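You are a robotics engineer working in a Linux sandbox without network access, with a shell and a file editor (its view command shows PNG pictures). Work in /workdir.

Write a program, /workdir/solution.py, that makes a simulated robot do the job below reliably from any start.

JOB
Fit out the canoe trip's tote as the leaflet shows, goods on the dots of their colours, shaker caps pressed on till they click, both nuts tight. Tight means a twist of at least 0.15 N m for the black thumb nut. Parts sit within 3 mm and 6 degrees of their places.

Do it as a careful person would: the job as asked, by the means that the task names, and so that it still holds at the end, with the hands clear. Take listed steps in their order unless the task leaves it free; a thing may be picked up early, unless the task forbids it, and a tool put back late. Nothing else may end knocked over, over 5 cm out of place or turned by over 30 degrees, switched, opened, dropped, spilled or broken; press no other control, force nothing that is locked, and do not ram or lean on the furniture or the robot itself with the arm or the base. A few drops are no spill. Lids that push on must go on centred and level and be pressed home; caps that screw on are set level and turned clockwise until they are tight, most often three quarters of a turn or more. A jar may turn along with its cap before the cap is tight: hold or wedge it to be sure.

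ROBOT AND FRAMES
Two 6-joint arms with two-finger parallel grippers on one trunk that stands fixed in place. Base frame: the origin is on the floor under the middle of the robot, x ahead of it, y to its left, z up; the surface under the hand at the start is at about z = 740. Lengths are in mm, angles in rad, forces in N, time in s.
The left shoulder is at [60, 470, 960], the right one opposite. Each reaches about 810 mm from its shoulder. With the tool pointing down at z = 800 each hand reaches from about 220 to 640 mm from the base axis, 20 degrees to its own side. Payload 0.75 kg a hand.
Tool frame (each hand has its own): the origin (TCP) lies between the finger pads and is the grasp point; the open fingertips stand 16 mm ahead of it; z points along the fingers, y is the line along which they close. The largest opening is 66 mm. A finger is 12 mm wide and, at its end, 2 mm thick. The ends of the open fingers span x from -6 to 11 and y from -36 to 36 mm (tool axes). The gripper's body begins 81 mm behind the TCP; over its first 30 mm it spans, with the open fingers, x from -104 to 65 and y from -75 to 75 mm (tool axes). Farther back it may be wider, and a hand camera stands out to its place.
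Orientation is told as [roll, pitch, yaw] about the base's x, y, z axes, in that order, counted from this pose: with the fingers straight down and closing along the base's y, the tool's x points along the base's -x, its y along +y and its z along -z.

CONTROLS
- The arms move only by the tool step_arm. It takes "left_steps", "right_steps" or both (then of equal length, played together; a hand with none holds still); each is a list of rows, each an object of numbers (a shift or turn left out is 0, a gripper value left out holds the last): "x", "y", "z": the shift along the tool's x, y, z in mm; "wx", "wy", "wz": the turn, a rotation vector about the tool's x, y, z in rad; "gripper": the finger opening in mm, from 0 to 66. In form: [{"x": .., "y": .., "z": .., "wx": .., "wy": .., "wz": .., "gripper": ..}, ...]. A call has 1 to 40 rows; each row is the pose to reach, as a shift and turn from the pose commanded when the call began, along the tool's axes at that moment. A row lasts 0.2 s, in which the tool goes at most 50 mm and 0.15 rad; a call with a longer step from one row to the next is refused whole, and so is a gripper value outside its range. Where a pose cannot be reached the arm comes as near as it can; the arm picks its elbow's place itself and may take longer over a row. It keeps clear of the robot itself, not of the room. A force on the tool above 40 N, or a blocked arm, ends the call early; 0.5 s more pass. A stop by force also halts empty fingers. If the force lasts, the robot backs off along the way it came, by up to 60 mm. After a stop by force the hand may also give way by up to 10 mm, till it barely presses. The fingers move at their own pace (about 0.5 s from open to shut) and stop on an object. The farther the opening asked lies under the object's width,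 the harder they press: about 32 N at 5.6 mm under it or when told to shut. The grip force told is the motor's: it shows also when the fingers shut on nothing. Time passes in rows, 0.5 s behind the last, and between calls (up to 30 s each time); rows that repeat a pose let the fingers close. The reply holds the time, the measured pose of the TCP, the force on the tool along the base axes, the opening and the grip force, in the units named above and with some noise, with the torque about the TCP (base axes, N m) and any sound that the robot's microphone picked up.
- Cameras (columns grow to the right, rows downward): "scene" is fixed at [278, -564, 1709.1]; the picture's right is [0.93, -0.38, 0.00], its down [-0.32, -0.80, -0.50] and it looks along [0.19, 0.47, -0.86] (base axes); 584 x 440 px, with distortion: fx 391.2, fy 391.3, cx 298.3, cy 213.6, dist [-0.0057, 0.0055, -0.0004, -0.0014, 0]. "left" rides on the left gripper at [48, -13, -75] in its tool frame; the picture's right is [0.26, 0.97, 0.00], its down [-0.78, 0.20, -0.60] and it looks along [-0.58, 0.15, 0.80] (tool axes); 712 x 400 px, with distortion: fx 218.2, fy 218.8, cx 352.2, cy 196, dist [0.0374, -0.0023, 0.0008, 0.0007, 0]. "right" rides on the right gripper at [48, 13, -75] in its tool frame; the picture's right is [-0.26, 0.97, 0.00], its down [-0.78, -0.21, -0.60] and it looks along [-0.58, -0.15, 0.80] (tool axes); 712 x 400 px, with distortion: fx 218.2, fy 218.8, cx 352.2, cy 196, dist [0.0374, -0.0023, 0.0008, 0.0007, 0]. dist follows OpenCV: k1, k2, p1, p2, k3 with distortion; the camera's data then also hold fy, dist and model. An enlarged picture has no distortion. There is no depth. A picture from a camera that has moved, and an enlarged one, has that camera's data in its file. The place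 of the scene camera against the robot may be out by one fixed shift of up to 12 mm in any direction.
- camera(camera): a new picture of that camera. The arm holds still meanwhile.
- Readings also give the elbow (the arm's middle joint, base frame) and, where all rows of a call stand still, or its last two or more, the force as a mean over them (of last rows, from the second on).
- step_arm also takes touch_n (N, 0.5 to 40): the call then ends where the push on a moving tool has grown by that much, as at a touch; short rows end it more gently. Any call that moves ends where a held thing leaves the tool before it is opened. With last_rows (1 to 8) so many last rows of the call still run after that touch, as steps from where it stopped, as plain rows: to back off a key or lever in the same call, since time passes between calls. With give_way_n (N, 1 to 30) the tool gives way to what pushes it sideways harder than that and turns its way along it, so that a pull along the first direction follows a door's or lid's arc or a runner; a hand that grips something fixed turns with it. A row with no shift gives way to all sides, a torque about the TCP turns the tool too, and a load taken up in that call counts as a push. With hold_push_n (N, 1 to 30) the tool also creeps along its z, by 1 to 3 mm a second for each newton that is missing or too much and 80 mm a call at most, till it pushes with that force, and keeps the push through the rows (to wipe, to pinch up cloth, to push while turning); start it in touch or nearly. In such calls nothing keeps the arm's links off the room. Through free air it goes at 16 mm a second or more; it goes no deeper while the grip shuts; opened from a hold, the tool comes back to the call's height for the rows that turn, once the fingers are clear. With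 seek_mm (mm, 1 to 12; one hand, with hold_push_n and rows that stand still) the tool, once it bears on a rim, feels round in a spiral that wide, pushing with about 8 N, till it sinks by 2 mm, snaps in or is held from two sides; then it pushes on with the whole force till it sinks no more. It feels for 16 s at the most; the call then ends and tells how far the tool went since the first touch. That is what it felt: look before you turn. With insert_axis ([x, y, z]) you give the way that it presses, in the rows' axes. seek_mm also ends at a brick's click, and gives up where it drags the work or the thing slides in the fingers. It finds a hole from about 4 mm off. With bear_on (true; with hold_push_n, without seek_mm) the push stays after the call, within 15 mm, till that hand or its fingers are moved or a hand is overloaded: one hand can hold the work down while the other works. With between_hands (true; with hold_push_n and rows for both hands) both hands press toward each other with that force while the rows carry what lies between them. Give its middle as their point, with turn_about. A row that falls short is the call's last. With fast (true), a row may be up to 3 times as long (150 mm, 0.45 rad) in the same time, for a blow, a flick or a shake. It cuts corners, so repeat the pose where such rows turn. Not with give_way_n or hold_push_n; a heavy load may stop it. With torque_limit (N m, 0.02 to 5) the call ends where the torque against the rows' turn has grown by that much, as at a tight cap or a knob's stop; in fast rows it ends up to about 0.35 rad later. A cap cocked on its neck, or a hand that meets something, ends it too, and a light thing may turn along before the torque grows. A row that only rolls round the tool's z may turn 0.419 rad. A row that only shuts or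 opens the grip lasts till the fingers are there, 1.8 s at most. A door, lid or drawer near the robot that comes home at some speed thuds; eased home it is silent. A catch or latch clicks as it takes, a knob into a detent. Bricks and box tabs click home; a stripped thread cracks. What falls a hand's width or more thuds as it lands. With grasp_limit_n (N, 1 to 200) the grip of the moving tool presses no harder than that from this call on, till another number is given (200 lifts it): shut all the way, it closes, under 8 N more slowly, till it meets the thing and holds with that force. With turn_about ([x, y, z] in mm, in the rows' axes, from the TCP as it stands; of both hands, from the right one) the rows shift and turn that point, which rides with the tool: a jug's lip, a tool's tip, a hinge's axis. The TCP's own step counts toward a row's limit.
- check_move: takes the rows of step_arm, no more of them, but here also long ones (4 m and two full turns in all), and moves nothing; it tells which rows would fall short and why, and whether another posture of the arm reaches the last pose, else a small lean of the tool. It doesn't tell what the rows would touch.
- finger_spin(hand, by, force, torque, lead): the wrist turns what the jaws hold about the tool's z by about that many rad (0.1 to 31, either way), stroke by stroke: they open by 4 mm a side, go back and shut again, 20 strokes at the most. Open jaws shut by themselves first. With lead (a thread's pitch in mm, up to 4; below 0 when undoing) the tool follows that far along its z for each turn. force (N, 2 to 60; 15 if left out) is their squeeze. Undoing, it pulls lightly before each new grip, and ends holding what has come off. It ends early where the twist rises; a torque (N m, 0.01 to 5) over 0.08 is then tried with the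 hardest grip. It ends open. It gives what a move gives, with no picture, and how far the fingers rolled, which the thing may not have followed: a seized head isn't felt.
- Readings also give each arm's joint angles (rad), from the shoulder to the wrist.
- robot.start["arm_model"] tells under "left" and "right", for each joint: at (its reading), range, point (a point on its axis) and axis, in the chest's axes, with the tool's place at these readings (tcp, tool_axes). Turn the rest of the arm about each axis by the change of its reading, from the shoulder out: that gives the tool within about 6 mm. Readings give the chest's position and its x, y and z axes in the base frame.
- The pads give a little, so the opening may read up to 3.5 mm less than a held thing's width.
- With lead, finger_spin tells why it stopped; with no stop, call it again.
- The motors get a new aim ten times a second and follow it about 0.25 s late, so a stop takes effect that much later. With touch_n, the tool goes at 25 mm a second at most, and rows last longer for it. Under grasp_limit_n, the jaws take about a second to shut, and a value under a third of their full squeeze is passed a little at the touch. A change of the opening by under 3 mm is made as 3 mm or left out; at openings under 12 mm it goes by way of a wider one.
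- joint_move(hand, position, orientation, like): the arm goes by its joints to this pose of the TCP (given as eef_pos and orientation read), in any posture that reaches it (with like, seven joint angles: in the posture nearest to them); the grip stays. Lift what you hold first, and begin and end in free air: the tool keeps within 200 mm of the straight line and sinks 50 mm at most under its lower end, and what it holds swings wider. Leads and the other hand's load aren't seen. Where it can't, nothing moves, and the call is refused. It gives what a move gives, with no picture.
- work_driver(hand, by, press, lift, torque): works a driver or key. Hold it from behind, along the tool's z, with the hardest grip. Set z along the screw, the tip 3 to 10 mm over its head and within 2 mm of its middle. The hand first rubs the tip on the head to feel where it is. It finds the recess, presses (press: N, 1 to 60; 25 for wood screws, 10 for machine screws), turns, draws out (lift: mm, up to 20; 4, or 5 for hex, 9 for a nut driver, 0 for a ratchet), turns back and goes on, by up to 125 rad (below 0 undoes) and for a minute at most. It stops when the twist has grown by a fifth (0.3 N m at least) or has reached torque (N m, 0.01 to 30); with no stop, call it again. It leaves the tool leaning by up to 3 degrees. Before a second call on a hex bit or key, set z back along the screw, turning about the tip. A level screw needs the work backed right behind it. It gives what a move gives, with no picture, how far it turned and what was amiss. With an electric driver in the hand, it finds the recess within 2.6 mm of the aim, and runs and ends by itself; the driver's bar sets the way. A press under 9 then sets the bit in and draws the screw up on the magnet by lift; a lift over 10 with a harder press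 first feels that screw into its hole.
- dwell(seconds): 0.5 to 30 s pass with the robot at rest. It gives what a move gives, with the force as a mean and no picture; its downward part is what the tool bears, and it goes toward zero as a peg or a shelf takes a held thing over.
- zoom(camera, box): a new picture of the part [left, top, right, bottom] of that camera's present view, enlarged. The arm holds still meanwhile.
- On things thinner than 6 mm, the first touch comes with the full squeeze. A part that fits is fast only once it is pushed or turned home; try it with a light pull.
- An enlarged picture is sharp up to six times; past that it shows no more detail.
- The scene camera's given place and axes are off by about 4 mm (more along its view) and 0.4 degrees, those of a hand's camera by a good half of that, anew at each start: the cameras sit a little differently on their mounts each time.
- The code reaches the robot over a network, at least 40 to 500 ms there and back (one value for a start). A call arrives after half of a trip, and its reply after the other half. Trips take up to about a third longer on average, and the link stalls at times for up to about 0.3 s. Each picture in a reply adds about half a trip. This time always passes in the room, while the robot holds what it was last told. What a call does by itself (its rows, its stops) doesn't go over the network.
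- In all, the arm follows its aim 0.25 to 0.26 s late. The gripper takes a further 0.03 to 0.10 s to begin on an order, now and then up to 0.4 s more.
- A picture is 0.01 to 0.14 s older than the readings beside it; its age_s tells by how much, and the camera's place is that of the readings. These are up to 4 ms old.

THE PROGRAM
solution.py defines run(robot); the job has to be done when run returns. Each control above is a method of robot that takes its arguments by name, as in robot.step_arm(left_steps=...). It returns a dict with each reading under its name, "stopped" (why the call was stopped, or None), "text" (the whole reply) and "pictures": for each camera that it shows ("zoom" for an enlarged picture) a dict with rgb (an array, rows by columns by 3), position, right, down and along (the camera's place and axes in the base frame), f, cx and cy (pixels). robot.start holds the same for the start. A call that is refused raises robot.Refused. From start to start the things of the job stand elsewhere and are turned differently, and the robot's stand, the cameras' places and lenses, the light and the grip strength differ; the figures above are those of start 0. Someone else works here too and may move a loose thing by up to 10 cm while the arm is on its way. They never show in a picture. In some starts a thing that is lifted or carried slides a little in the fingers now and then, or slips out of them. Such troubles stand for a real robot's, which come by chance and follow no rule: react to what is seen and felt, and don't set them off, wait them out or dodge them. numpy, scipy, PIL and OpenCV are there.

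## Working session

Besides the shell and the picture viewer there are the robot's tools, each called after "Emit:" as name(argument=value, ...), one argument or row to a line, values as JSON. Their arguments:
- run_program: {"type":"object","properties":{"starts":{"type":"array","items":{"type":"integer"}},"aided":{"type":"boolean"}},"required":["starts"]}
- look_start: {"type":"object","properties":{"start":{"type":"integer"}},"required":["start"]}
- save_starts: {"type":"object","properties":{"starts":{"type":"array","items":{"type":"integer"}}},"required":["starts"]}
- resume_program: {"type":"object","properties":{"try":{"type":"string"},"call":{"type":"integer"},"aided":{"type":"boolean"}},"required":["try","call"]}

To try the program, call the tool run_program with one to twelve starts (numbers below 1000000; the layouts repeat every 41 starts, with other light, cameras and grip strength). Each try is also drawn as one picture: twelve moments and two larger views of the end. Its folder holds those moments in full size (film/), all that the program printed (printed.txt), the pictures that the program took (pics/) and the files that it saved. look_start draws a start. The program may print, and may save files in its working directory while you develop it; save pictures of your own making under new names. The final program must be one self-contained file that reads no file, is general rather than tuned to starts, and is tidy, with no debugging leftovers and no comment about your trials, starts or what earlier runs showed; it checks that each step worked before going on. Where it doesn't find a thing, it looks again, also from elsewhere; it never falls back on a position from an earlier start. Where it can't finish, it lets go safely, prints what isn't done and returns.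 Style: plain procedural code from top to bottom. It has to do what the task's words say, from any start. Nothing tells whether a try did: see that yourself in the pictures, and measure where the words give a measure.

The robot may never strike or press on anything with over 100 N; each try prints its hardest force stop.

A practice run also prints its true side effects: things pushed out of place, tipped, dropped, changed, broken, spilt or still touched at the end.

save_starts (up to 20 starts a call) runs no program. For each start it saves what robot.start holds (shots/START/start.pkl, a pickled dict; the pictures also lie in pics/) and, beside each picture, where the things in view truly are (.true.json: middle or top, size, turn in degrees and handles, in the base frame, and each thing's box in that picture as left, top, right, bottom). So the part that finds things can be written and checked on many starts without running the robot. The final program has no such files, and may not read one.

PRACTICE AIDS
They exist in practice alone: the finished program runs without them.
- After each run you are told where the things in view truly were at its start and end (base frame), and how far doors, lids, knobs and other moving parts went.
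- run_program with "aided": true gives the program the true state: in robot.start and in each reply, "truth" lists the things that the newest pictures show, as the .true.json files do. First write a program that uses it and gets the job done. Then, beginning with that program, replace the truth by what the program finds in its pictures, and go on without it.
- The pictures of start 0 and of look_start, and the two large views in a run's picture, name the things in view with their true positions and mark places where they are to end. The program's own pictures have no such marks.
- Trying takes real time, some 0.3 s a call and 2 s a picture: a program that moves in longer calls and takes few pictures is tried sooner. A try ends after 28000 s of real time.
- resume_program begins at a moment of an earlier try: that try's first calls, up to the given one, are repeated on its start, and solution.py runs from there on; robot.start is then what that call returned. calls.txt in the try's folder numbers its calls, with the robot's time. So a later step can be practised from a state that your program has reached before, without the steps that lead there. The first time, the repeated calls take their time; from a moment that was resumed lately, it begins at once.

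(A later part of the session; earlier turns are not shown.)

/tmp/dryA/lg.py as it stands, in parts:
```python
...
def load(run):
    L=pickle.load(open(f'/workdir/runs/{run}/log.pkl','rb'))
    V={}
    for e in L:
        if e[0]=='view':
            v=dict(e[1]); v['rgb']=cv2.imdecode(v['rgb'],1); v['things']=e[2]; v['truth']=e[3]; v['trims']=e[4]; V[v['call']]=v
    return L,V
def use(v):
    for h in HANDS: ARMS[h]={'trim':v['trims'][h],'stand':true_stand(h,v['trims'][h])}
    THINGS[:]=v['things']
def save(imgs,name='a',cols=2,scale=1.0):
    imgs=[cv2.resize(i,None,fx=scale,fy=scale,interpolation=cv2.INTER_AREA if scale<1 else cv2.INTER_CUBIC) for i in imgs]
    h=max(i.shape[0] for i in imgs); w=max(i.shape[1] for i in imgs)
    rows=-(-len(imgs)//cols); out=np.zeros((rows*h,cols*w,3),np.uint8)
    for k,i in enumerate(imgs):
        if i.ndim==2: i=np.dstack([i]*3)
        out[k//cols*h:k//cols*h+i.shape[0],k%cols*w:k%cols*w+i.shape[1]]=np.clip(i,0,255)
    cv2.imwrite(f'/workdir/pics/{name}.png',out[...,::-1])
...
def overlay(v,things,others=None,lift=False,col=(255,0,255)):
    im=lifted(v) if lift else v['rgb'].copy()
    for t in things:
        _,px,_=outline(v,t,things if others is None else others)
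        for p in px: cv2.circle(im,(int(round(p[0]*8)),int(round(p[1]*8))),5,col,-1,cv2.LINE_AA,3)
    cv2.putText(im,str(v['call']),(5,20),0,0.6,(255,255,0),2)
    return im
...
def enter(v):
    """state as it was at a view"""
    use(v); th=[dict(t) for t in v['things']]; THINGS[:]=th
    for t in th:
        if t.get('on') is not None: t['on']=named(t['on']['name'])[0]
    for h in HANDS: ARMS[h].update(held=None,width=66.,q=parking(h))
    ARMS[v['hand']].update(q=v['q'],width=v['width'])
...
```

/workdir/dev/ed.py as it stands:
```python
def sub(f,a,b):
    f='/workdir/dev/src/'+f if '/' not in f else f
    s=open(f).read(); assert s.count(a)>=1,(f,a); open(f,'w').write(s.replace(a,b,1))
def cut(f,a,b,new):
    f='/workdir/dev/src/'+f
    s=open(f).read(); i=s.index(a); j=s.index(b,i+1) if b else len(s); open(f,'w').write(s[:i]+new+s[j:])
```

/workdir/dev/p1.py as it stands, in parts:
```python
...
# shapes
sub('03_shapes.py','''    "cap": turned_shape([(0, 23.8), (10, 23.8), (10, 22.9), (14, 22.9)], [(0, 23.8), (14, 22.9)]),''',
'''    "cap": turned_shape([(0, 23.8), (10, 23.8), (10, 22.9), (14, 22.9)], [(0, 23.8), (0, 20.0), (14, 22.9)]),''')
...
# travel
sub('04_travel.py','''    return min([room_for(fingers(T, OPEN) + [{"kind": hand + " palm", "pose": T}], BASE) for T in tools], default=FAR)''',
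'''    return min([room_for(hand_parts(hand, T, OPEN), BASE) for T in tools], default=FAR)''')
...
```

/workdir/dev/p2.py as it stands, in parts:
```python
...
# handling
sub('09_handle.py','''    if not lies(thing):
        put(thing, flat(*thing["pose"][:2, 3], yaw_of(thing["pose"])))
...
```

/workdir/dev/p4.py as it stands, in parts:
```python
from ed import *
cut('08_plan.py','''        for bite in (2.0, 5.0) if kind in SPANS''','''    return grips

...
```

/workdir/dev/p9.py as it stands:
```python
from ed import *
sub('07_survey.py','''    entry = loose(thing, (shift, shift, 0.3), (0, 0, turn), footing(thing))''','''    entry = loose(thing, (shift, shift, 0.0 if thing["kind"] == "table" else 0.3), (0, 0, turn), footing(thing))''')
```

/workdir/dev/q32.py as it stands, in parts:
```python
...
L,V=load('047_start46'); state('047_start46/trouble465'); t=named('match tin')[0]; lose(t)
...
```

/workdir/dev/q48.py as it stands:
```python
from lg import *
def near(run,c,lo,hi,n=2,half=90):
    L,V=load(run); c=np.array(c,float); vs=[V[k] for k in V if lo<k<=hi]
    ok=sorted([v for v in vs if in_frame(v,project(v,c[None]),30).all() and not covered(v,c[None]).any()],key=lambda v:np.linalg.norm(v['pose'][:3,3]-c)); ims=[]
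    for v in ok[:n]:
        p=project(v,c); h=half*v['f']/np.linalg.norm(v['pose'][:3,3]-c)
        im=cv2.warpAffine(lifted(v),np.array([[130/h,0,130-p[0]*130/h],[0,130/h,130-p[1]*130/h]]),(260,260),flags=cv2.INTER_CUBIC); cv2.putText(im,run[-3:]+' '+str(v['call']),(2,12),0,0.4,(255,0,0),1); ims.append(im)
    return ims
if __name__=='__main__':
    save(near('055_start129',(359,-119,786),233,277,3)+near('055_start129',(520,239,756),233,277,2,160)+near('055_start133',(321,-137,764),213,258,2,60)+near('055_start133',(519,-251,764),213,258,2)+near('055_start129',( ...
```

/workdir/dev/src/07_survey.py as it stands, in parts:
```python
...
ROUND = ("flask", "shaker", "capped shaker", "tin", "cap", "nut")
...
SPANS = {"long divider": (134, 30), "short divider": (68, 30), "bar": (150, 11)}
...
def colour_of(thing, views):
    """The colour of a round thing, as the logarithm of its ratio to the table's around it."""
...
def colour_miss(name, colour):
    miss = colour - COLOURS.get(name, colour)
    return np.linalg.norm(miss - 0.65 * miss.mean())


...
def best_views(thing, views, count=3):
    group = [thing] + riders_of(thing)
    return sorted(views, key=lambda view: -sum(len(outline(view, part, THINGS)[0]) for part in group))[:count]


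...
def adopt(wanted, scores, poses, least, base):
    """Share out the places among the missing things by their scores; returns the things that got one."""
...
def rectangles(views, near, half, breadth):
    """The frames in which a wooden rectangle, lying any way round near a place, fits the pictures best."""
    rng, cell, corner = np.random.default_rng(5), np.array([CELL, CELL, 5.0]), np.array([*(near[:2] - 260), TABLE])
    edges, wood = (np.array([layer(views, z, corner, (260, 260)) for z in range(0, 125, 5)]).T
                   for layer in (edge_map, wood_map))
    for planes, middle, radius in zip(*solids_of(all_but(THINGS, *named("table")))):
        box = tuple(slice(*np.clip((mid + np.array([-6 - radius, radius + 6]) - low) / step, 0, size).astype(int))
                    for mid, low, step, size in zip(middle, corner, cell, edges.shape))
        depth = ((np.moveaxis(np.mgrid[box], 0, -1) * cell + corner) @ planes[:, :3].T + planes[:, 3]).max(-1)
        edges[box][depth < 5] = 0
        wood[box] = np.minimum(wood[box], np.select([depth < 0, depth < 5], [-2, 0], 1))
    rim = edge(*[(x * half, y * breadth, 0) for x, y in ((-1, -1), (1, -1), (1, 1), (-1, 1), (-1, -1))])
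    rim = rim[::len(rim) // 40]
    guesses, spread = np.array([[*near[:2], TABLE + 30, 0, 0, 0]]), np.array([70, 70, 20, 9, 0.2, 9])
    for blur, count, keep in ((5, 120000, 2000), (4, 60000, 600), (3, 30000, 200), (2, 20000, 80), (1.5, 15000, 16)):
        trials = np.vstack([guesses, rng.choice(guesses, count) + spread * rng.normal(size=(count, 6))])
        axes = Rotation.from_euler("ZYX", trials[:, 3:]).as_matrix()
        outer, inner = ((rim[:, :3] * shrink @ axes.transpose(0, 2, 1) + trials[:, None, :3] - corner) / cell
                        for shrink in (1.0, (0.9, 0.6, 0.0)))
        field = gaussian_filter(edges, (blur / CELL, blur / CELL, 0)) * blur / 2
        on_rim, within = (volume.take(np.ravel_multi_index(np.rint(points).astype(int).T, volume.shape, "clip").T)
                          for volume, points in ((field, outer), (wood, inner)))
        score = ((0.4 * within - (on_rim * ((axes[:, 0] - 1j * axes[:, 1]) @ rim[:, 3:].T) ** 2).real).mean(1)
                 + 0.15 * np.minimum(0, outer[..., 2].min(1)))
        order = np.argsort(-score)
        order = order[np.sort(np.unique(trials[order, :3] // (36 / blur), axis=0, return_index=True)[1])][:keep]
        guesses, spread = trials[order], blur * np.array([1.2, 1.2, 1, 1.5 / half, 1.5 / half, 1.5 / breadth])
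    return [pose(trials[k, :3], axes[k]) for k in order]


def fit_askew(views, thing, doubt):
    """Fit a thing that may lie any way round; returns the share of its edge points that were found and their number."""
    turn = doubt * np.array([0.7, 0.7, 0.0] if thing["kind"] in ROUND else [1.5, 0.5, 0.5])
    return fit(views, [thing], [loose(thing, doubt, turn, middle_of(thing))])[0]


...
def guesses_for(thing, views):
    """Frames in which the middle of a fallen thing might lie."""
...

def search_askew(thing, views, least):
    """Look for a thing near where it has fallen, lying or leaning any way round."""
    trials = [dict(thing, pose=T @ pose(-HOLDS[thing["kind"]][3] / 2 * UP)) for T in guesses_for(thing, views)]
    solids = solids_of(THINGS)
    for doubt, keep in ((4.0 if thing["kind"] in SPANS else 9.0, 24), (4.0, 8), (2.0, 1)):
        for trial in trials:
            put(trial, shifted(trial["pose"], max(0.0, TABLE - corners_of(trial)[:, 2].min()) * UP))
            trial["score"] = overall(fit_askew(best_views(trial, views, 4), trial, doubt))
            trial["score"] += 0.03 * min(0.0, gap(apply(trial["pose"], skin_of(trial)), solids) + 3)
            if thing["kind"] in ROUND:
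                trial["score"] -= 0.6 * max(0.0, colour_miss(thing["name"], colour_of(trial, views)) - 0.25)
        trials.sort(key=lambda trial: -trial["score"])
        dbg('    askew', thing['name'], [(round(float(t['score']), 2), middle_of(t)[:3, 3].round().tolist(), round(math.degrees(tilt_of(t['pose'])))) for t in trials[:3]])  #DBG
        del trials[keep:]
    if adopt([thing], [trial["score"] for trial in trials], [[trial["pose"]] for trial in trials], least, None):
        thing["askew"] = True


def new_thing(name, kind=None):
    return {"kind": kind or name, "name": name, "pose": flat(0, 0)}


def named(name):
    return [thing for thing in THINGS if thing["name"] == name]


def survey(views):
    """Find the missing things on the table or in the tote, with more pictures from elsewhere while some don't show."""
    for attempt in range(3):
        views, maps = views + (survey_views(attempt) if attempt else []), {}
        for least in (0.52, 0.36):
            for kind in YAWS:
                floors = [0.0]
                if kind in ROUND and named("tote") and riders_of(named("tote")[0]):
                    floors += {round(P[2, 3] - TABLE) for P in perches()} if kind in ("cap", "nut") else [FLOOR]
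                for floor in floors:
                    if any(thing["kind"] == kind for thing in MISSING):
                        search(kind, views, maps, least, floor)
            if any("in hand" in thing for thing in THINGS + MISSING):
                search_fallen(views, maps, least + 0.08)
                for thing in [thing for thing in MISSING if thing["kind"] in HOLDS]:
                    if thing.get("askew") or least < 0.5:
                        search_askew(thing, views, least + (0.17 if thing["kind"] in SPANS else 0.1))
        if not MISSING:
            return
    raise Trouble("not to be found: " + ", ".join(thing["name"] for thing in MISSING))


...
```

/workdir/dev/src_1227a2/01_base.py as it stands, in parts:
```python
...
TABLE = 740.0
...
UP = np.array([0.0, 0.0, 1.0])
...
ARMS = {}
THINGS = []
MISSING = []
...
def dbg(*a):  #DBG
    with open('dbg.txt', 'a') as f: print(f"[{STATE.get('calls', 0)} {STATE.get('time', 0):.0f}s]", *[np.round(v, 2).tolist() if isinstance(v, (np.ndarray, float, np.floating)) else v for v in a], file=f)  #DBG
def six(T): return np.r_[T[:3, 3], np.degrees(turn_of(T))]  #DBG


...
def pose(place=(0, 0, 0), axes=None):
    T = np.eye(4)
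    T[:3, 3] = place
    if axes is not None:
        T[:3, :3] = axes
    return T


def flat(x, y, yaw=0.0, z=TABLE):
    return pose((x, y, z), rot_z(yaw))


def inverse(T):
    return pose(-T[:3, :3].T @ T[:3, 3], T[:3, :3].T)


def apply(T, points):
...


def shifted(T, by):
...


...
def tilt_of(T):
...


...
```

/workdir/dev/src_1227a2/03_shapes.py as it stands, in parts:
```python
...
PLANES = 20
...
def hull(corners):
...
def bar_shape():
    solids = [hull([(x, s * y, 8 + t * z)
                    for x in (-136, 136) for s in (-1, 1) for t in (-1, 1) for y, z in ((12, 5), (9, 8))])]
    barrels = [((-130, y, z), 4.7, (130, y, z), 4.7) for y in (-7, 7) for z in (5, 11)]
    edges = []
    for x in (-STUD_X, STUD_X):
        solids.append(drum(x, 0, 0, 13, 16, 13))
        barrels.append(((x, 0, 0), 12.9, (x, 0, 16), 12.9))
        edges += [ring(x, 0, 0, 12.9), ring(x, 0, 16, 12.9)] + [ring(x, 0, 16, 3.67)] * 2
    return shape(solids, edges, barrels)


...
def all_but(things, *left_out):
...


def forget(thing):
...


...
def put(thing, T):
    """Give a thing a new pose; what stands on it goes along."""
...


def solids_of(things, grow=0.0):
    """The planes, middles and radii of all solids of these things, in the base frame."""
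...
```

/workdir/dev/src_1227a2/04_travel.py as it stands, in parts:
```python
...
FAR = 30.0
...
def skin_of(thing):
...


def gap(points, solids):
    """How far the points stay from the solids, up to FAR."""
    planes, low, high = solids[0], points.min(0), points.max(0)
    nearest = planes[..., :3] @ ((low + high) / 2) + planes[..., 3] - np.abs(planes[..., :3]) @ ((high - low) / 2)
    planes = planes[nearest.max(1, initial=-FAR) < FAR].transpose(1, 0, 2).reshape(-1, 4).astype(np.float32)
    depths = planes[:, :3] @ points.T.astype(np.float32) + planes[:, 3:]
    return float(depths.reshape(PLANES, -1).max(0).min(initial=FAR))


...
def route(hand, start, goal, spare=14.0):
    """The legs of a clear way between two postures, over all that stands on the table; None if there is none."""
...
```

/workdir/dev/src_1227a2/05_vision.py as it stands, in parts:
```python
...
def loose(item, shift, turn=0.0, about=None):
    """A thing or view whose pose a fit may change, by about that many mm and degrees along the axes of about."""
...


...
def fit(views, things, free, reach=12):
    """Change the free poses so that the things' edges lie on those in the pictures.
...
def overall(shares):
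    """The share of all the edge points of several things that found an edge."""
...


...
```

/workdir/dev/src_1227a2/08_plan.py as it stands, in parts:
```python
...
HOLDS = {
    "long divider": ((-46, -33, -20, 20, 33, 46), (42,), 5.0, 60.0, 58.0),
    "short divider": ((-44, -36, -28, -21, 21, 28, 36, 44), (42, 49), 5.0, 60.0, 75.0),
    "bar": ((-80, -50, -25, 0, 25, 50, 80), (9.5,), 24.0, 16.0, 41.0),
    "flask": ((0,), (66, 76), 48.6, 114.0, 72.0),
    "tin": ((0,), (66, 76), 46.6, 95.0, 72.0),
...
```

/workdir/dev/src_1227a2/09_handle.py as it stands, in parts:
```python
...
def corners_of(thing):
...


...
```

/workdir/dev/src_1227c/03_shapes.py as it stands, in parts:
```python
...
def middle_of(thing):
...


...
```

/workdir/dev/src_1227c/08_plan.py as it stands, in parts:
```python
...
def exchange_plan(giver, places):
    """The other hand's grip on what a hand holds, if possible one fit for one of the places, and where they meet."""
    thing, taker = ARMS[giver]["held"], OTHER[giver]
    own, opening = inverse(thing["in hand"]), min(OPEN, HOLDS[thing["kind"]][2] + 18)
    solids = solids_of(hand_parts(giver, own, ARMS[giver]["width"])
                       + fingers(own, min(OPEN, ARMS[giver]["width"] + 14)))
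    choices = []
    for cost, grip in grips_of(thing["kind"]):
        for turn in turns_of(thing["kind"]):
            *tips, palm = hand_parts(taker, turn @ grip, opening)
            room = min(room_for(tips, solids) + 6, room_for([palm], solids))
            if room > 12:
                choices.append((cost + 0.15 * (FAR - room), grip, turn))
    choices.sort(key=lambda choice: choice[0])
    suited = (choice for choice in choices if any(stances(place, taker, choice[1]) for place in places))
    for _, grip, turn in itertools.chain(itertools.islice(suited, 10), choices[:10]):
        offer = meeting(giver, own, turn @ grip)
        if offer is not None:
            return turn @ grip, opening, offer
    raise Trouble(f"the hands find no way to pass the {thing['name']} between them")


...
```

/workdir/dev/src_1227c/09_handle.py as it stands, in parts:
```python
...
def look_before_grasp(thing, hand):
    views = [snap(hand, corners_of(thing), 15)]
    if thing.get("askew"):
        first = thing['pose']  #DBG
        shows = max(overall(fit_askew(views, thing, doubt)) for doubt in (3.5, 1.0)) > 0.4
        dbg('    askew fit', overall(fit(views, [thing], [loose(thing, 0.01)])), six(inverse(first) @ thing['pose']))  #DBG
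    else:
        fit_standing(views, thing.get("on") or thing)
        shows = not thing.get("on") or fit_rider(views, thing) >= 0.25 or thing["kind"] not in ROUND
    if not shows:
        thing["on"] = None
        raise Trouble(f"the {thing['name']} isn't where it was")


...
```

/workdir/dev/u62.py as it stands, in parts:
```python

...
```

View /workdir/pics/a.png

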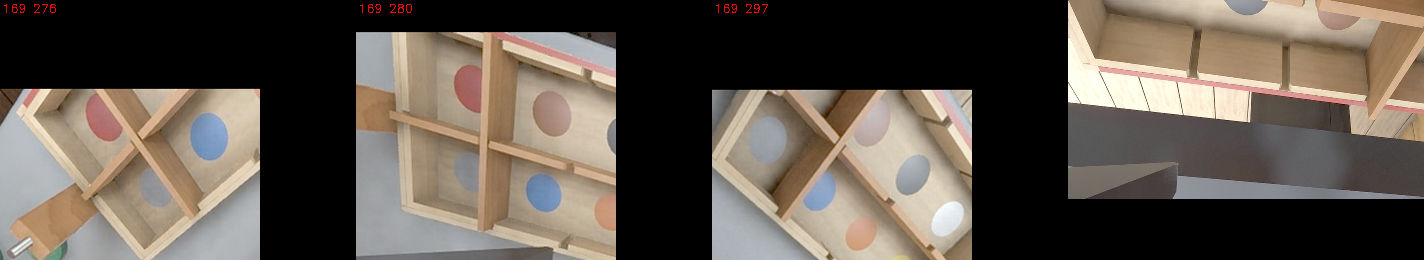

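```bash
cd /workdir/dev; cat > p10.py <<'E'
from ed import *
sub('04_travel.py','''def gap(points, solids):
    """How far the points stay from the solids, up to FAR."""
''','''def gaps(points, solids):
    """How far each of the points stays from the solids, up to FAR."""
''')
sub('04_travel.py','''    return float(depths.reshape(PLANES, -1).max(0).min(initial=FAR))
''','''    return depths.reshape(PLANES, -1, len(points)).max(0).min(0, initial=FAR)


def gap(points, solids):
    return float(gaps(points, solids).min())
''')
cut('07_survey.py','def search_askew(','def new_thing','''def merit_of(trial, views, doubt):
    """Fit a guess at a fallen thing; it loses by sinking into things, by floating and by copying a known thing."""
    put(trial, shifted(trial["pose"], max(0.0, TABLE - corners_of(trial)[:, 2].min()) * UP))
    share = overall(fit_askew(best_views(trial, views, 4), trial, doubt))
    points = apply(trial["pose"], skin_of(trial))
    room = gaps(points, solids_of(all_but(THINGS, *named("table"))))
    astray = abs(min(room.min(), points[:, 2].min() - TABLE))
    miss = colour_miss(trial["name"], colour_of(trial, views)) if trial["kind"] in ROUND else 0.0
    return share - np.maximum(0.0, (astray - 3, (room < 6).mean() - 0.3, miss - 0.25)) @ (0.03, 0.8, 0.6)


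def search_askew(thing, views, least):
    """Look for a thing near where it has fallen, lying or leaning any way round."""
    trials = [dict(thing, pose=T @ pose(-HOLDS[thing["kind"]][3] / 2 * UP)) for T in guesses_for(thing, views)]
    for doubt, keep in ((4.0 if thing["kind"] in SPANS else 9.0, 24), (4.0, 8), (2.0, 1)):
        for trial in trials:
            trial["score"] = merit_of(trial, views, doubt)
        trials.sort(key=lambda trial: -trial["score"])
        if keep == 1: dbg('    askew', thing['name'], [(round(float(t['score']), 2), middle_of(t)[:3, 3].round().tolist(), round(math.degrees(tilt_of(t['pose'])))) for t in trials[:3]])  #DBG
        del trials[keep:]
    if adopt([thing], [trial["score"] for trial in trials], [[trial["pose"]] for trial in trials], least, None):
        thing["askew"] = True


''')
E
python3 p10.py; ./build.sh "ulib.py u62.py"
cat > q53.py <<'E'
"""replay search_askew for each recorded drop:  q53.py RUN[:call] ..."""
from lg import *
import re,time
def drops(run):
    return [(int(m[1]),m[2]) for m in re.finditer(r'\[(\d+) \d+s\] DROP ([a-z ]+) \[',open(f'/workdir/runs/{run}/dbg.txt').read())]
def setup(run,c,name,V):
    cs=[k for k in V if k>c][:20]; vs=[V[k] for k in cs]; enter(vs[0])
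    t=[x for x in THINGS if x['name']==name and x.get('askew')][0]
    nxt=[k for k in V if k>cs[-1]][0]; enter(V[nxt])
    found=[x for x in THINGS if x['name']==name and x.get('askew')]
    for x in found[:1]: forget(x)
    MISSING[:]=[t]; t['on']=None
    return t,vs,found
if __name__=='__main__':
  for arg in sys.argv[1:]:
    run,_,only=arg.partition(':'); L,V=load(run)
    for c,name in drops(run):
        if only and c!=int(only) or not only and name not in SPANS: continue
        t,vs,found=setup(run,c,name,V); print(run[-3:],c,'was',[middle_of(x)[:3,3].round().tolist() for x in found[:1]],end=' ')
        search_askew(t,vs,0.5)
E
(OMP_NUM_THREADS=1 python3 q53.py 056_start164 056_start165 056_start165:627 056_start166 056_start167 > o1.txt 2>&1 &  OMP_NUM_THREADS=1 python3 q53.py 056_start169 056_start168 056_start170 > o2.txt 2>&1; wait); cat o1.txt o2.txt | sed 's/  */ /g; s/\.0\b//g' | cut -c1-170
```

```text
2839 ../solution.py
164 134 was [[360, 10, 779]] askew long divider [(0.87, [360, 10, 779], 7), (0.84, [360, 10, 779], 7), (0.84, [360, 10, 779], 7)]
165 132 was [[327, 46, 782]] askew long divider [(0.84, [327, 46, 782], 76), (0.84, [327, 46, 782], 76), (0.84, [327, 46, 782], 76)]
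165 627 was [[696, -56, 767]] askew cap [(0.62, [695, -57, 767], 132), (0.46, [693, -41, 768], 127), (0.45, [681, 108, 763], 125)]
166 238 was [[393, 183, 826]] askew short divider [(0.85, [393, 183, 826], 14), (0.85, [393, 183, 826], 14), (0.85, [393, 183, 826], 13)]
167 99 was [[509, 173, 763]] askew bar [(0.79, [511, 173, 760], 98), (0.79, [509, 173, 762], 98), (0.77, [510, 173, 762], 82)]
167 360 was [[497, 171, 771]] askew long divider [(0.79, [496, 171, 770], 179), (0.77, [497, 171, 771], 1), (0.77, [497, 171, 771], 1)]
169 142 was [[334, 53, 785]] askew long divider [(0.85, [334, 53, 784], 72), (0.85, [334, 53, 784], 72), (0.84, [334, 53, 785], 72)]
169 252 was [[244, 93, 814]] askew short divider [(0.6, [299, 87, 811], 4), (0.58, [239, 114, 813], 166), (0.55, [301, 60, 811], 1)]
168 137 was [[416, 311, 779]] askew short divider [(0.84, [416, 311, 779], 1), (0.84, [416, 311, 779], 1), (0.8, [416, 311, 779], 179)]
168 287 was [[418, 391, 778]] askew short divider [(0.88, [417, 391, 778], 0), (0.88, [417, 391, 778], 0), (0.88, [417, 391, 778], 0)]
170 128 was [[435, 71, 795]] askew long divider [(0.84, [435, 71, 795], 90), (0.84, [435, 71, 795], 90), (0.84, [435, 71, 795], 90)]
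```

```bash
cd /workdir/dev; cat > q54.py <<'E'
from q53 import *
from q48 import near
L,V=load('056_start165'); t,vs,found=setup('056_start165',627,'cap',V); print(six(named('leaflet')[0]['pose']).round(1))
ims=[cv2.resize(overlay(V[677],found,lift=True),(463,260))]+near('056_start165',(695,-57,767),629,676,1,90)
L,V=load('056_start169'); t,vs,found=setup('056_start169',252,'short divider',V)
print([(T[:3,3].round().tolist(),T[:3,0].round(1).tolist()) for T in rectangles(vs,t['pose'][:3,3],68,30)][:8])
for z in (60,70,80):
    tr=dict(t,pose=flat(300,2,0,740+z-30)); print(round(merit_of(tr,vs,4.0),2),round(merit_of(tr,vs,4.0),2),six(middle_of(tr)).round(1))
save(ims,'a',2)
E
python3 q54.py
```

```text
[709.2   6.  740.1  -0.    0.    1.1]
[([192.0, -278.0, 783.0], [-0.1, 1.0, -0.1]), ([193.0, -262.0, 790.0], [-0.0, 1.0, -0.1]), ([192.0, -262.0, 788.0], [-0.0, 1.0, -0.1]), ([192.0, -266.0, 788.0], [-0.0, 1.0, -0.1]), ([190.0, -233.0, 775.0], [-0.0, 1.0, 0.1]), ([192.0, -236.0, 776.0], [0.0, 1.0, 0.2]), ([196.0, -258.0, 792.0], [-0.0, 1.0, -0.1]), ([185.0, -259.0, 794.0], [0.0, 1.0, 0.0])]
0.63 0.83 [ 2.979e+02  1.900e+00  7.800e+02 -2.000e-01  2.000e-01 -7.000e-01]
0.37 0.55 [ 2.994e+02  1.300e+01  8.119e+02 -2.200e+00 -6.000e-01 -8.000e-01]
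0.32 0.37 [ 2.976e+02 -9.400e+00  8.218e+02 -1.700e+00 -2.100e+00  3.000e-01]
```

View /workdir/pics/a.png

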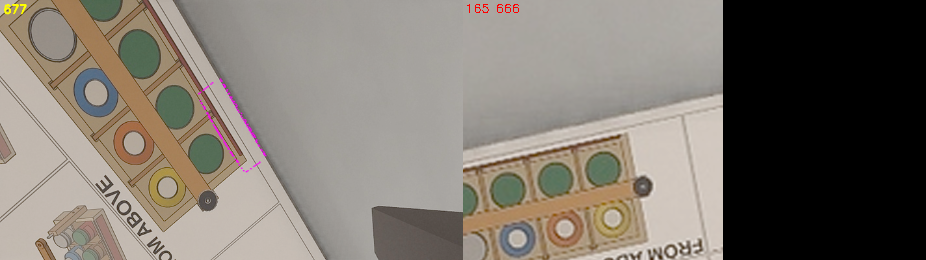

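```bash
cd /workdir/dev; cat > p11.py <<'E'
from ed import *
sub('07_survey.py','''    for planes, middle, radius in zip(*solids_of(all_but(THINGS, *named("table")))):
''','''    x, y, _ = apply(inverse(named("table")[0]["pose"]), np.mgrid[:260, :260, :1].T[0] * cell + corner).T
    wood[(x < 10) | (x > 680) | (np.abs(y) > 640)] = -0.5
    for planes, middle, radius in zip(*solids_of(all_but(THINGS, *named("table")))):
''')
E
python3 p11.py; ./build.sh "ulib.py u62.py"; python3 q53.py 056_start169:252 | sed 's/  */ /g; s/\.0\b//g' | cut -c1-170
cat > q55.py <<'E'
from lg import *
ims=[]
for run,c,name in (('056_start167',167,'bar'),('056_start167',175,'bar'),('056_start169',582,'short divider')):
    L,V=load(run); v=V[c]; use(v); t=[x for x in THINGS if x['name']==name and x.get('askew')][0]
    ims.append(overlay(v,[t],lift=True))
save(ims,'a',3,0.62)
E
python3 q55.py
```

```text
2841 ../solution.py
169 252 was [[244, 93, 814]] askew short divider [(0.64, [244, 104, 813], 175), (0.64, [239, 73, 815], 15), (0.62, [239, 70, 815], 15)]
```

View /workdir/pics/a.png

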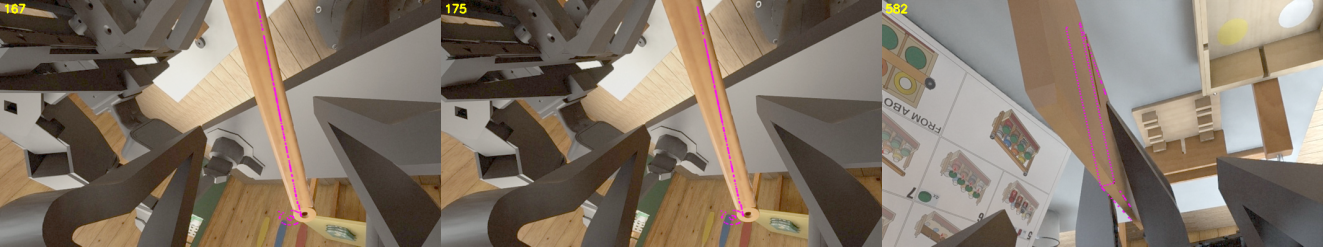

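```bash
cd /workdir/dev; cat > p12.py <<'E'
from ed import *
sub('03_shapes.py','''    solids = [hull([(x, s * y, 8 + t * z)
                    for x in (-136, 136) for s in (-1, 1) for t in (-1, 1) for y, z in ((12, 5), (9, 8))])]''','''    solids = [hull([(x, s * y, 8 + t * z)
                    for x in (-136, 136) for s in (-1, 1) for t in (-1, 1) for y, z in ((11.7, 4.7), (8.7, 7.7))])]''')
sub('07_survey.py','def search_askew(thing, views, least):','def search_askew(thing, views):')
sub('07_survey.py','''    trials = [dict(thing, pose=T @ pose(-HOLDS[thing["kind"]][3] / 2 * UP)) for T in guesses_for(thing, views)]
''','''    trials = [dict(thing, pose=T @ pose(-HOLDS[thing["kind"]][3] / 2 * UP)) for T in guesses_for(thing, views)]
    trials += [dict(thing, pose=shifted(thing["pose"], -fall * UP))
               for fall in np.arange(0, thing["pose"][2, 3] - TABLE + 8, 8)]
''')
sub('07_survey.py','''    if adopt([thing], [trial["score"] for trial in trials], [[trial["pose"]] for trial in trials], least, None):
''','''    if adopt([thing], [trials[0]["score"]], [[trials[0]["pose"]]], 0.7 if thing["kind"] in SPANS else 0.55, None):
''')
sub('07_survey.py','''                    if thing.get("askew") or least < 0.5:
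                        search_askew(thing, views, least + (0.17 if thing["kind"] in SPANS else 0.1))
''','''                    if thing.get("askew", False) == (least > 0.5):
                        search_askew(thing, views)
''')
sub('09_handle.py','''        first = thing['pose']  #DBG
        shows = max(overall(fit_askew(views, thing, doubt)) for doubt in (3.5, 1.0)) > 0.4
        dbg('    askew fit', overall(fit(views, [thing], [loose(thing, 0.01)])), six(inverse(first) @ thing['pose']))  #DBG
''','''        first, tries = thing["pose"], []
        for wide in (3.5, 6.0, 10.0):
            thing["pose"] = first
            shares = [overall(fit_askew(views, thing, doubt)) for doubt in (wide, 1.0)]
            tries.append((shares[-1] - 0.015 * wide, thing["pose"]))
        share, thing["pose"] = max(tries, key=lambda entry: entry[0])
        shows = share > 0.36
        dbg('    askew fit', np.array([s for s, _ in tries]), six(inverse(first) @ thing['pose']))  #DBG
''')
sub('08_plan.py','''        if offer is not None:
            return turn @ grip''','''        if offer is not None and route(giver, ARMS[giver]["aim"], offer):
            return turn @ grip''')
E
python3 p12.py; sed -i 's/search_askew(t,vs,0.5)/search_askew(t,vs)/' q53.py q49.py; ./build.sh "ulib.py u62.py"; python3 q53.py 056_start169:252 056_start167:99| sed 's/  */ /g; s/\.0\b//g' | cut -c1-170
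cat > q55.py <<'E'
from lg import *
import re
for s in (164,165,166,167,168,170):
    run=f'056_start{s}'; L,V=load(run); txt=open(f'/workdir/runs/{run}/dbg.txt').read()
    for m in re.finditer(r'\[(\d+) \d+s\] +askew fit ([0-9.]+)',txt):
        v=V[int(m[1])]; use(v); ts=[x for x in THINGS if x.get('askew')]; t=min(ts,key=lambda t:np.linalg.norm(middle_of(t)[:3,3]-v['tool'][:3,3]))
        S.snap=lambda *a:v; print(s,m[1],t['name'],m[2][:4],end=' ')
        try: look_before_grasp(t,v['hand'])
        except Trouble: print('fail')
E
python3 q55.py | sed 's/  */ /g; s/askew fit//' | cut -c1-120; W=200 ./d.sh 056_start167 'stops so far: 1, the hardest at 42 N.\]' | grep -E '^\[(29[0-9]|30[0-3]) ' | cut -c1-150
```

```text
2848 ../solution.py
169 252 was [[244, 93, 814]] askew short divider [(0.84, [295, 2, 780], 0), (0.83, [298, 2, 780], 0), (0.83, [298, 2, 780], 0)]
167 99 was [[509, 173, 763]] askew bar [(0.74, [510, 173, 761], 98), (0.72, [513, 172, 761], 98), (0.69, [485, 178, 754], 92)]
164 186 long divider 0.81  [0.76, 0.72, 0.66] [-0.37, 0.35, 2.91, -0.04, -0.43, -0.09]
165 183 long divider 0.8  [0.71, 0.66, 0.61] [-0.45, 0.69, -0.12, 0.41, -0.01, -0.15]
165 193 long divider 0.76  [0.71, 0.67, 0.61] [0.25, -0.25, 0.11, -0.26, 0.09, -0.16]
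165 723 cap 0.63  [0.58, 0.64, 0.49] [4.99, -3.42, -13.22, -0.02, 1.75, 0.0]
165 806 cap 0.72  [0.14, 0.63, 0.57] [0.57, 1.52, -0.34, -1.95, -8.18, -0.0]
165 859 cap 0.21  [0.16, 0.11, 0.1] [0.14, 3.74, 3.33, 0.73, 2.33, 0.0]
fail
165 907 cap 0.19  [0.16, 0.11, 0.06] [-2.24, -0.08, -3.75, 1.26, 0.33, -0.01]
fail
166 289 short divider 0.93  [0.88, 0.85, 0.79] [1.71, -3.17, 0.98, -3.08, -0.76, 0.01]
166 300 short divider 0.8  [0.72, 0.68, 0.54] [-1.71, 0.55, -0.51, 0.23, 0.37, 0.04]
166 314 short divider 0.89  [0.83, 0.78, 0.73] [0.03, -0.22, -0.61, -0.08, 0.36, 0.05]
166 409 syrup flask 0.81  [0.74, 0.71, 0.65] [-2.31, 0.28, 0.24, -0.15, 1.26, -0.0]
166 555 syrup flask 0.88  [0.83, 0.8, 0.74] [-0.09, -1.0, 1.19, -0.13, 0.04, 0.0]
166 733 match tin 0.65  [0.62, 0.56, 0.39] [0.36, 0.37, 0.15, 0.16, -0.69, -0.0]
166 744 match tin 0.7  [0.65, 0.53, 0.53] [3.17, -5.69, 2.15, -4.74, -2.69, 0.0]
167 151 bar 0.78  [0.81, 0.77, 0.72] [-0.59, -4.37, -0.92, -2.25, -0.18, 0.94]
167 167 bar 0.34  [0.79, 0.76, 0.71] [-0.13, -5.98, -9.8, -1.86, 0.83, 4.11]
167 175 bar 0.26  [0.78, 0.76, 0.64] [-8.25, -6.99, -4.35, 0.36, -1.55, 4.17]
167 231 bar 0.76  [0.74, 0.67, 0.64] [-0.36, -1.74, -1.46, 2.95, -0.4, 0.94]
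167 243 bar 0.88  [0.85, 0.83, 0.62] [4.76, -1.08, 2.59, 0.77, 0.06, 0.29]
167 411 long divider 0.8  [0.74, 0.7, 0.64] [1.37, 3.15, 0.61, 3.96, 0.19, -0.05]
167 726 cinnamon shaker 0.61  [0.54, 0.51, 0.45] [-0.32, -1.46, 1.15, 0.05, 0.0, -0.0]
168 188 short divider 0.92  [0.76, 0.83, 0.77] [-1.85, 5.05, 2.87, 5.09, 0.83, 0.36]
168 199 short divider 0.88  [0.82, 0.79, 0.65] [1.96, -0.2, -0.57, -0.58, -1.41, -0.21]
168 339 short divider 0.88  [0.82, 0.79, 0.73] [0.03, -4.77, 0.23, -4.39, 0.08, 0.02]
168 351 short divider 0.86  [0.8, 0.77, 0.71] [-1.51, -0.13, -1.67, 0.49, 0.61, -0.11]
168 365 short divider 0.83  [0.77, 0.75, 0.69] [-0.27, 0.59, 0.46, -0.1, 1.21, 0.11]
170 179 long divider 0.87  [0.81, 0.77, 0.71] [0.59, 1.19, 0.07, 1.26, -0.02, 0.06]
170 239 long divider 0.87  [0.81, 0.77, 0.71] [0.44, 1.38, 0.07, 1.26, -0.04, 0.06]
170 252 long divider 0.88  [0.83, 0.79, 0.67] [-1.04, -0.25, 0.7, 0.14, -0.31, -0.2]
170 267 long divider 0.84  [0.78, 0.74, 0.68] [-0.29, -0.72, 0.11, -0.08, -0.24, 0.08]
[291 584s] dragged to [-0.59, 2.05, 0.0, 0.0, 0.0, -0.49] [-0.5, 6.5, 4.0]
[296 593s] dots 4.869999885559082 [0, 1, 2, 4, 5, 6, 7]
[296 593s] fit tote 0.85 930 moved [0.15, 0.6, 0.07, -0.01, 0.07, -0.28]
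[296 593s] is at [-1.12, 2.72, 0.07, -0.01, 0.07, 0.24]
[296 593s] KEEP k1
[296 593s] plan long divider left 0.1 0.0 False [402.53, 28.89, 749.07]
[298 596s] fit rack 0.81 805 moved [0.79, 0.48, 0.26, 0.02, -0.01, -0.07]
[298 596s] rider long divider 0.56 [-3.09, -0.48, 0.07]
[302 603s] !! left ['stops so far: 1, the hardest at 42 N', 'stopped in row 6 (left hand): the force on the tool passed its limit at 42 N (the reading
[302 603s] TROUBLE the left hand met something ['carry_out', 'put_long_divider', 'slot_in', 'fetch', 'take', 'grasp', 'settle']
[302 603s] KEEP trouble301
```

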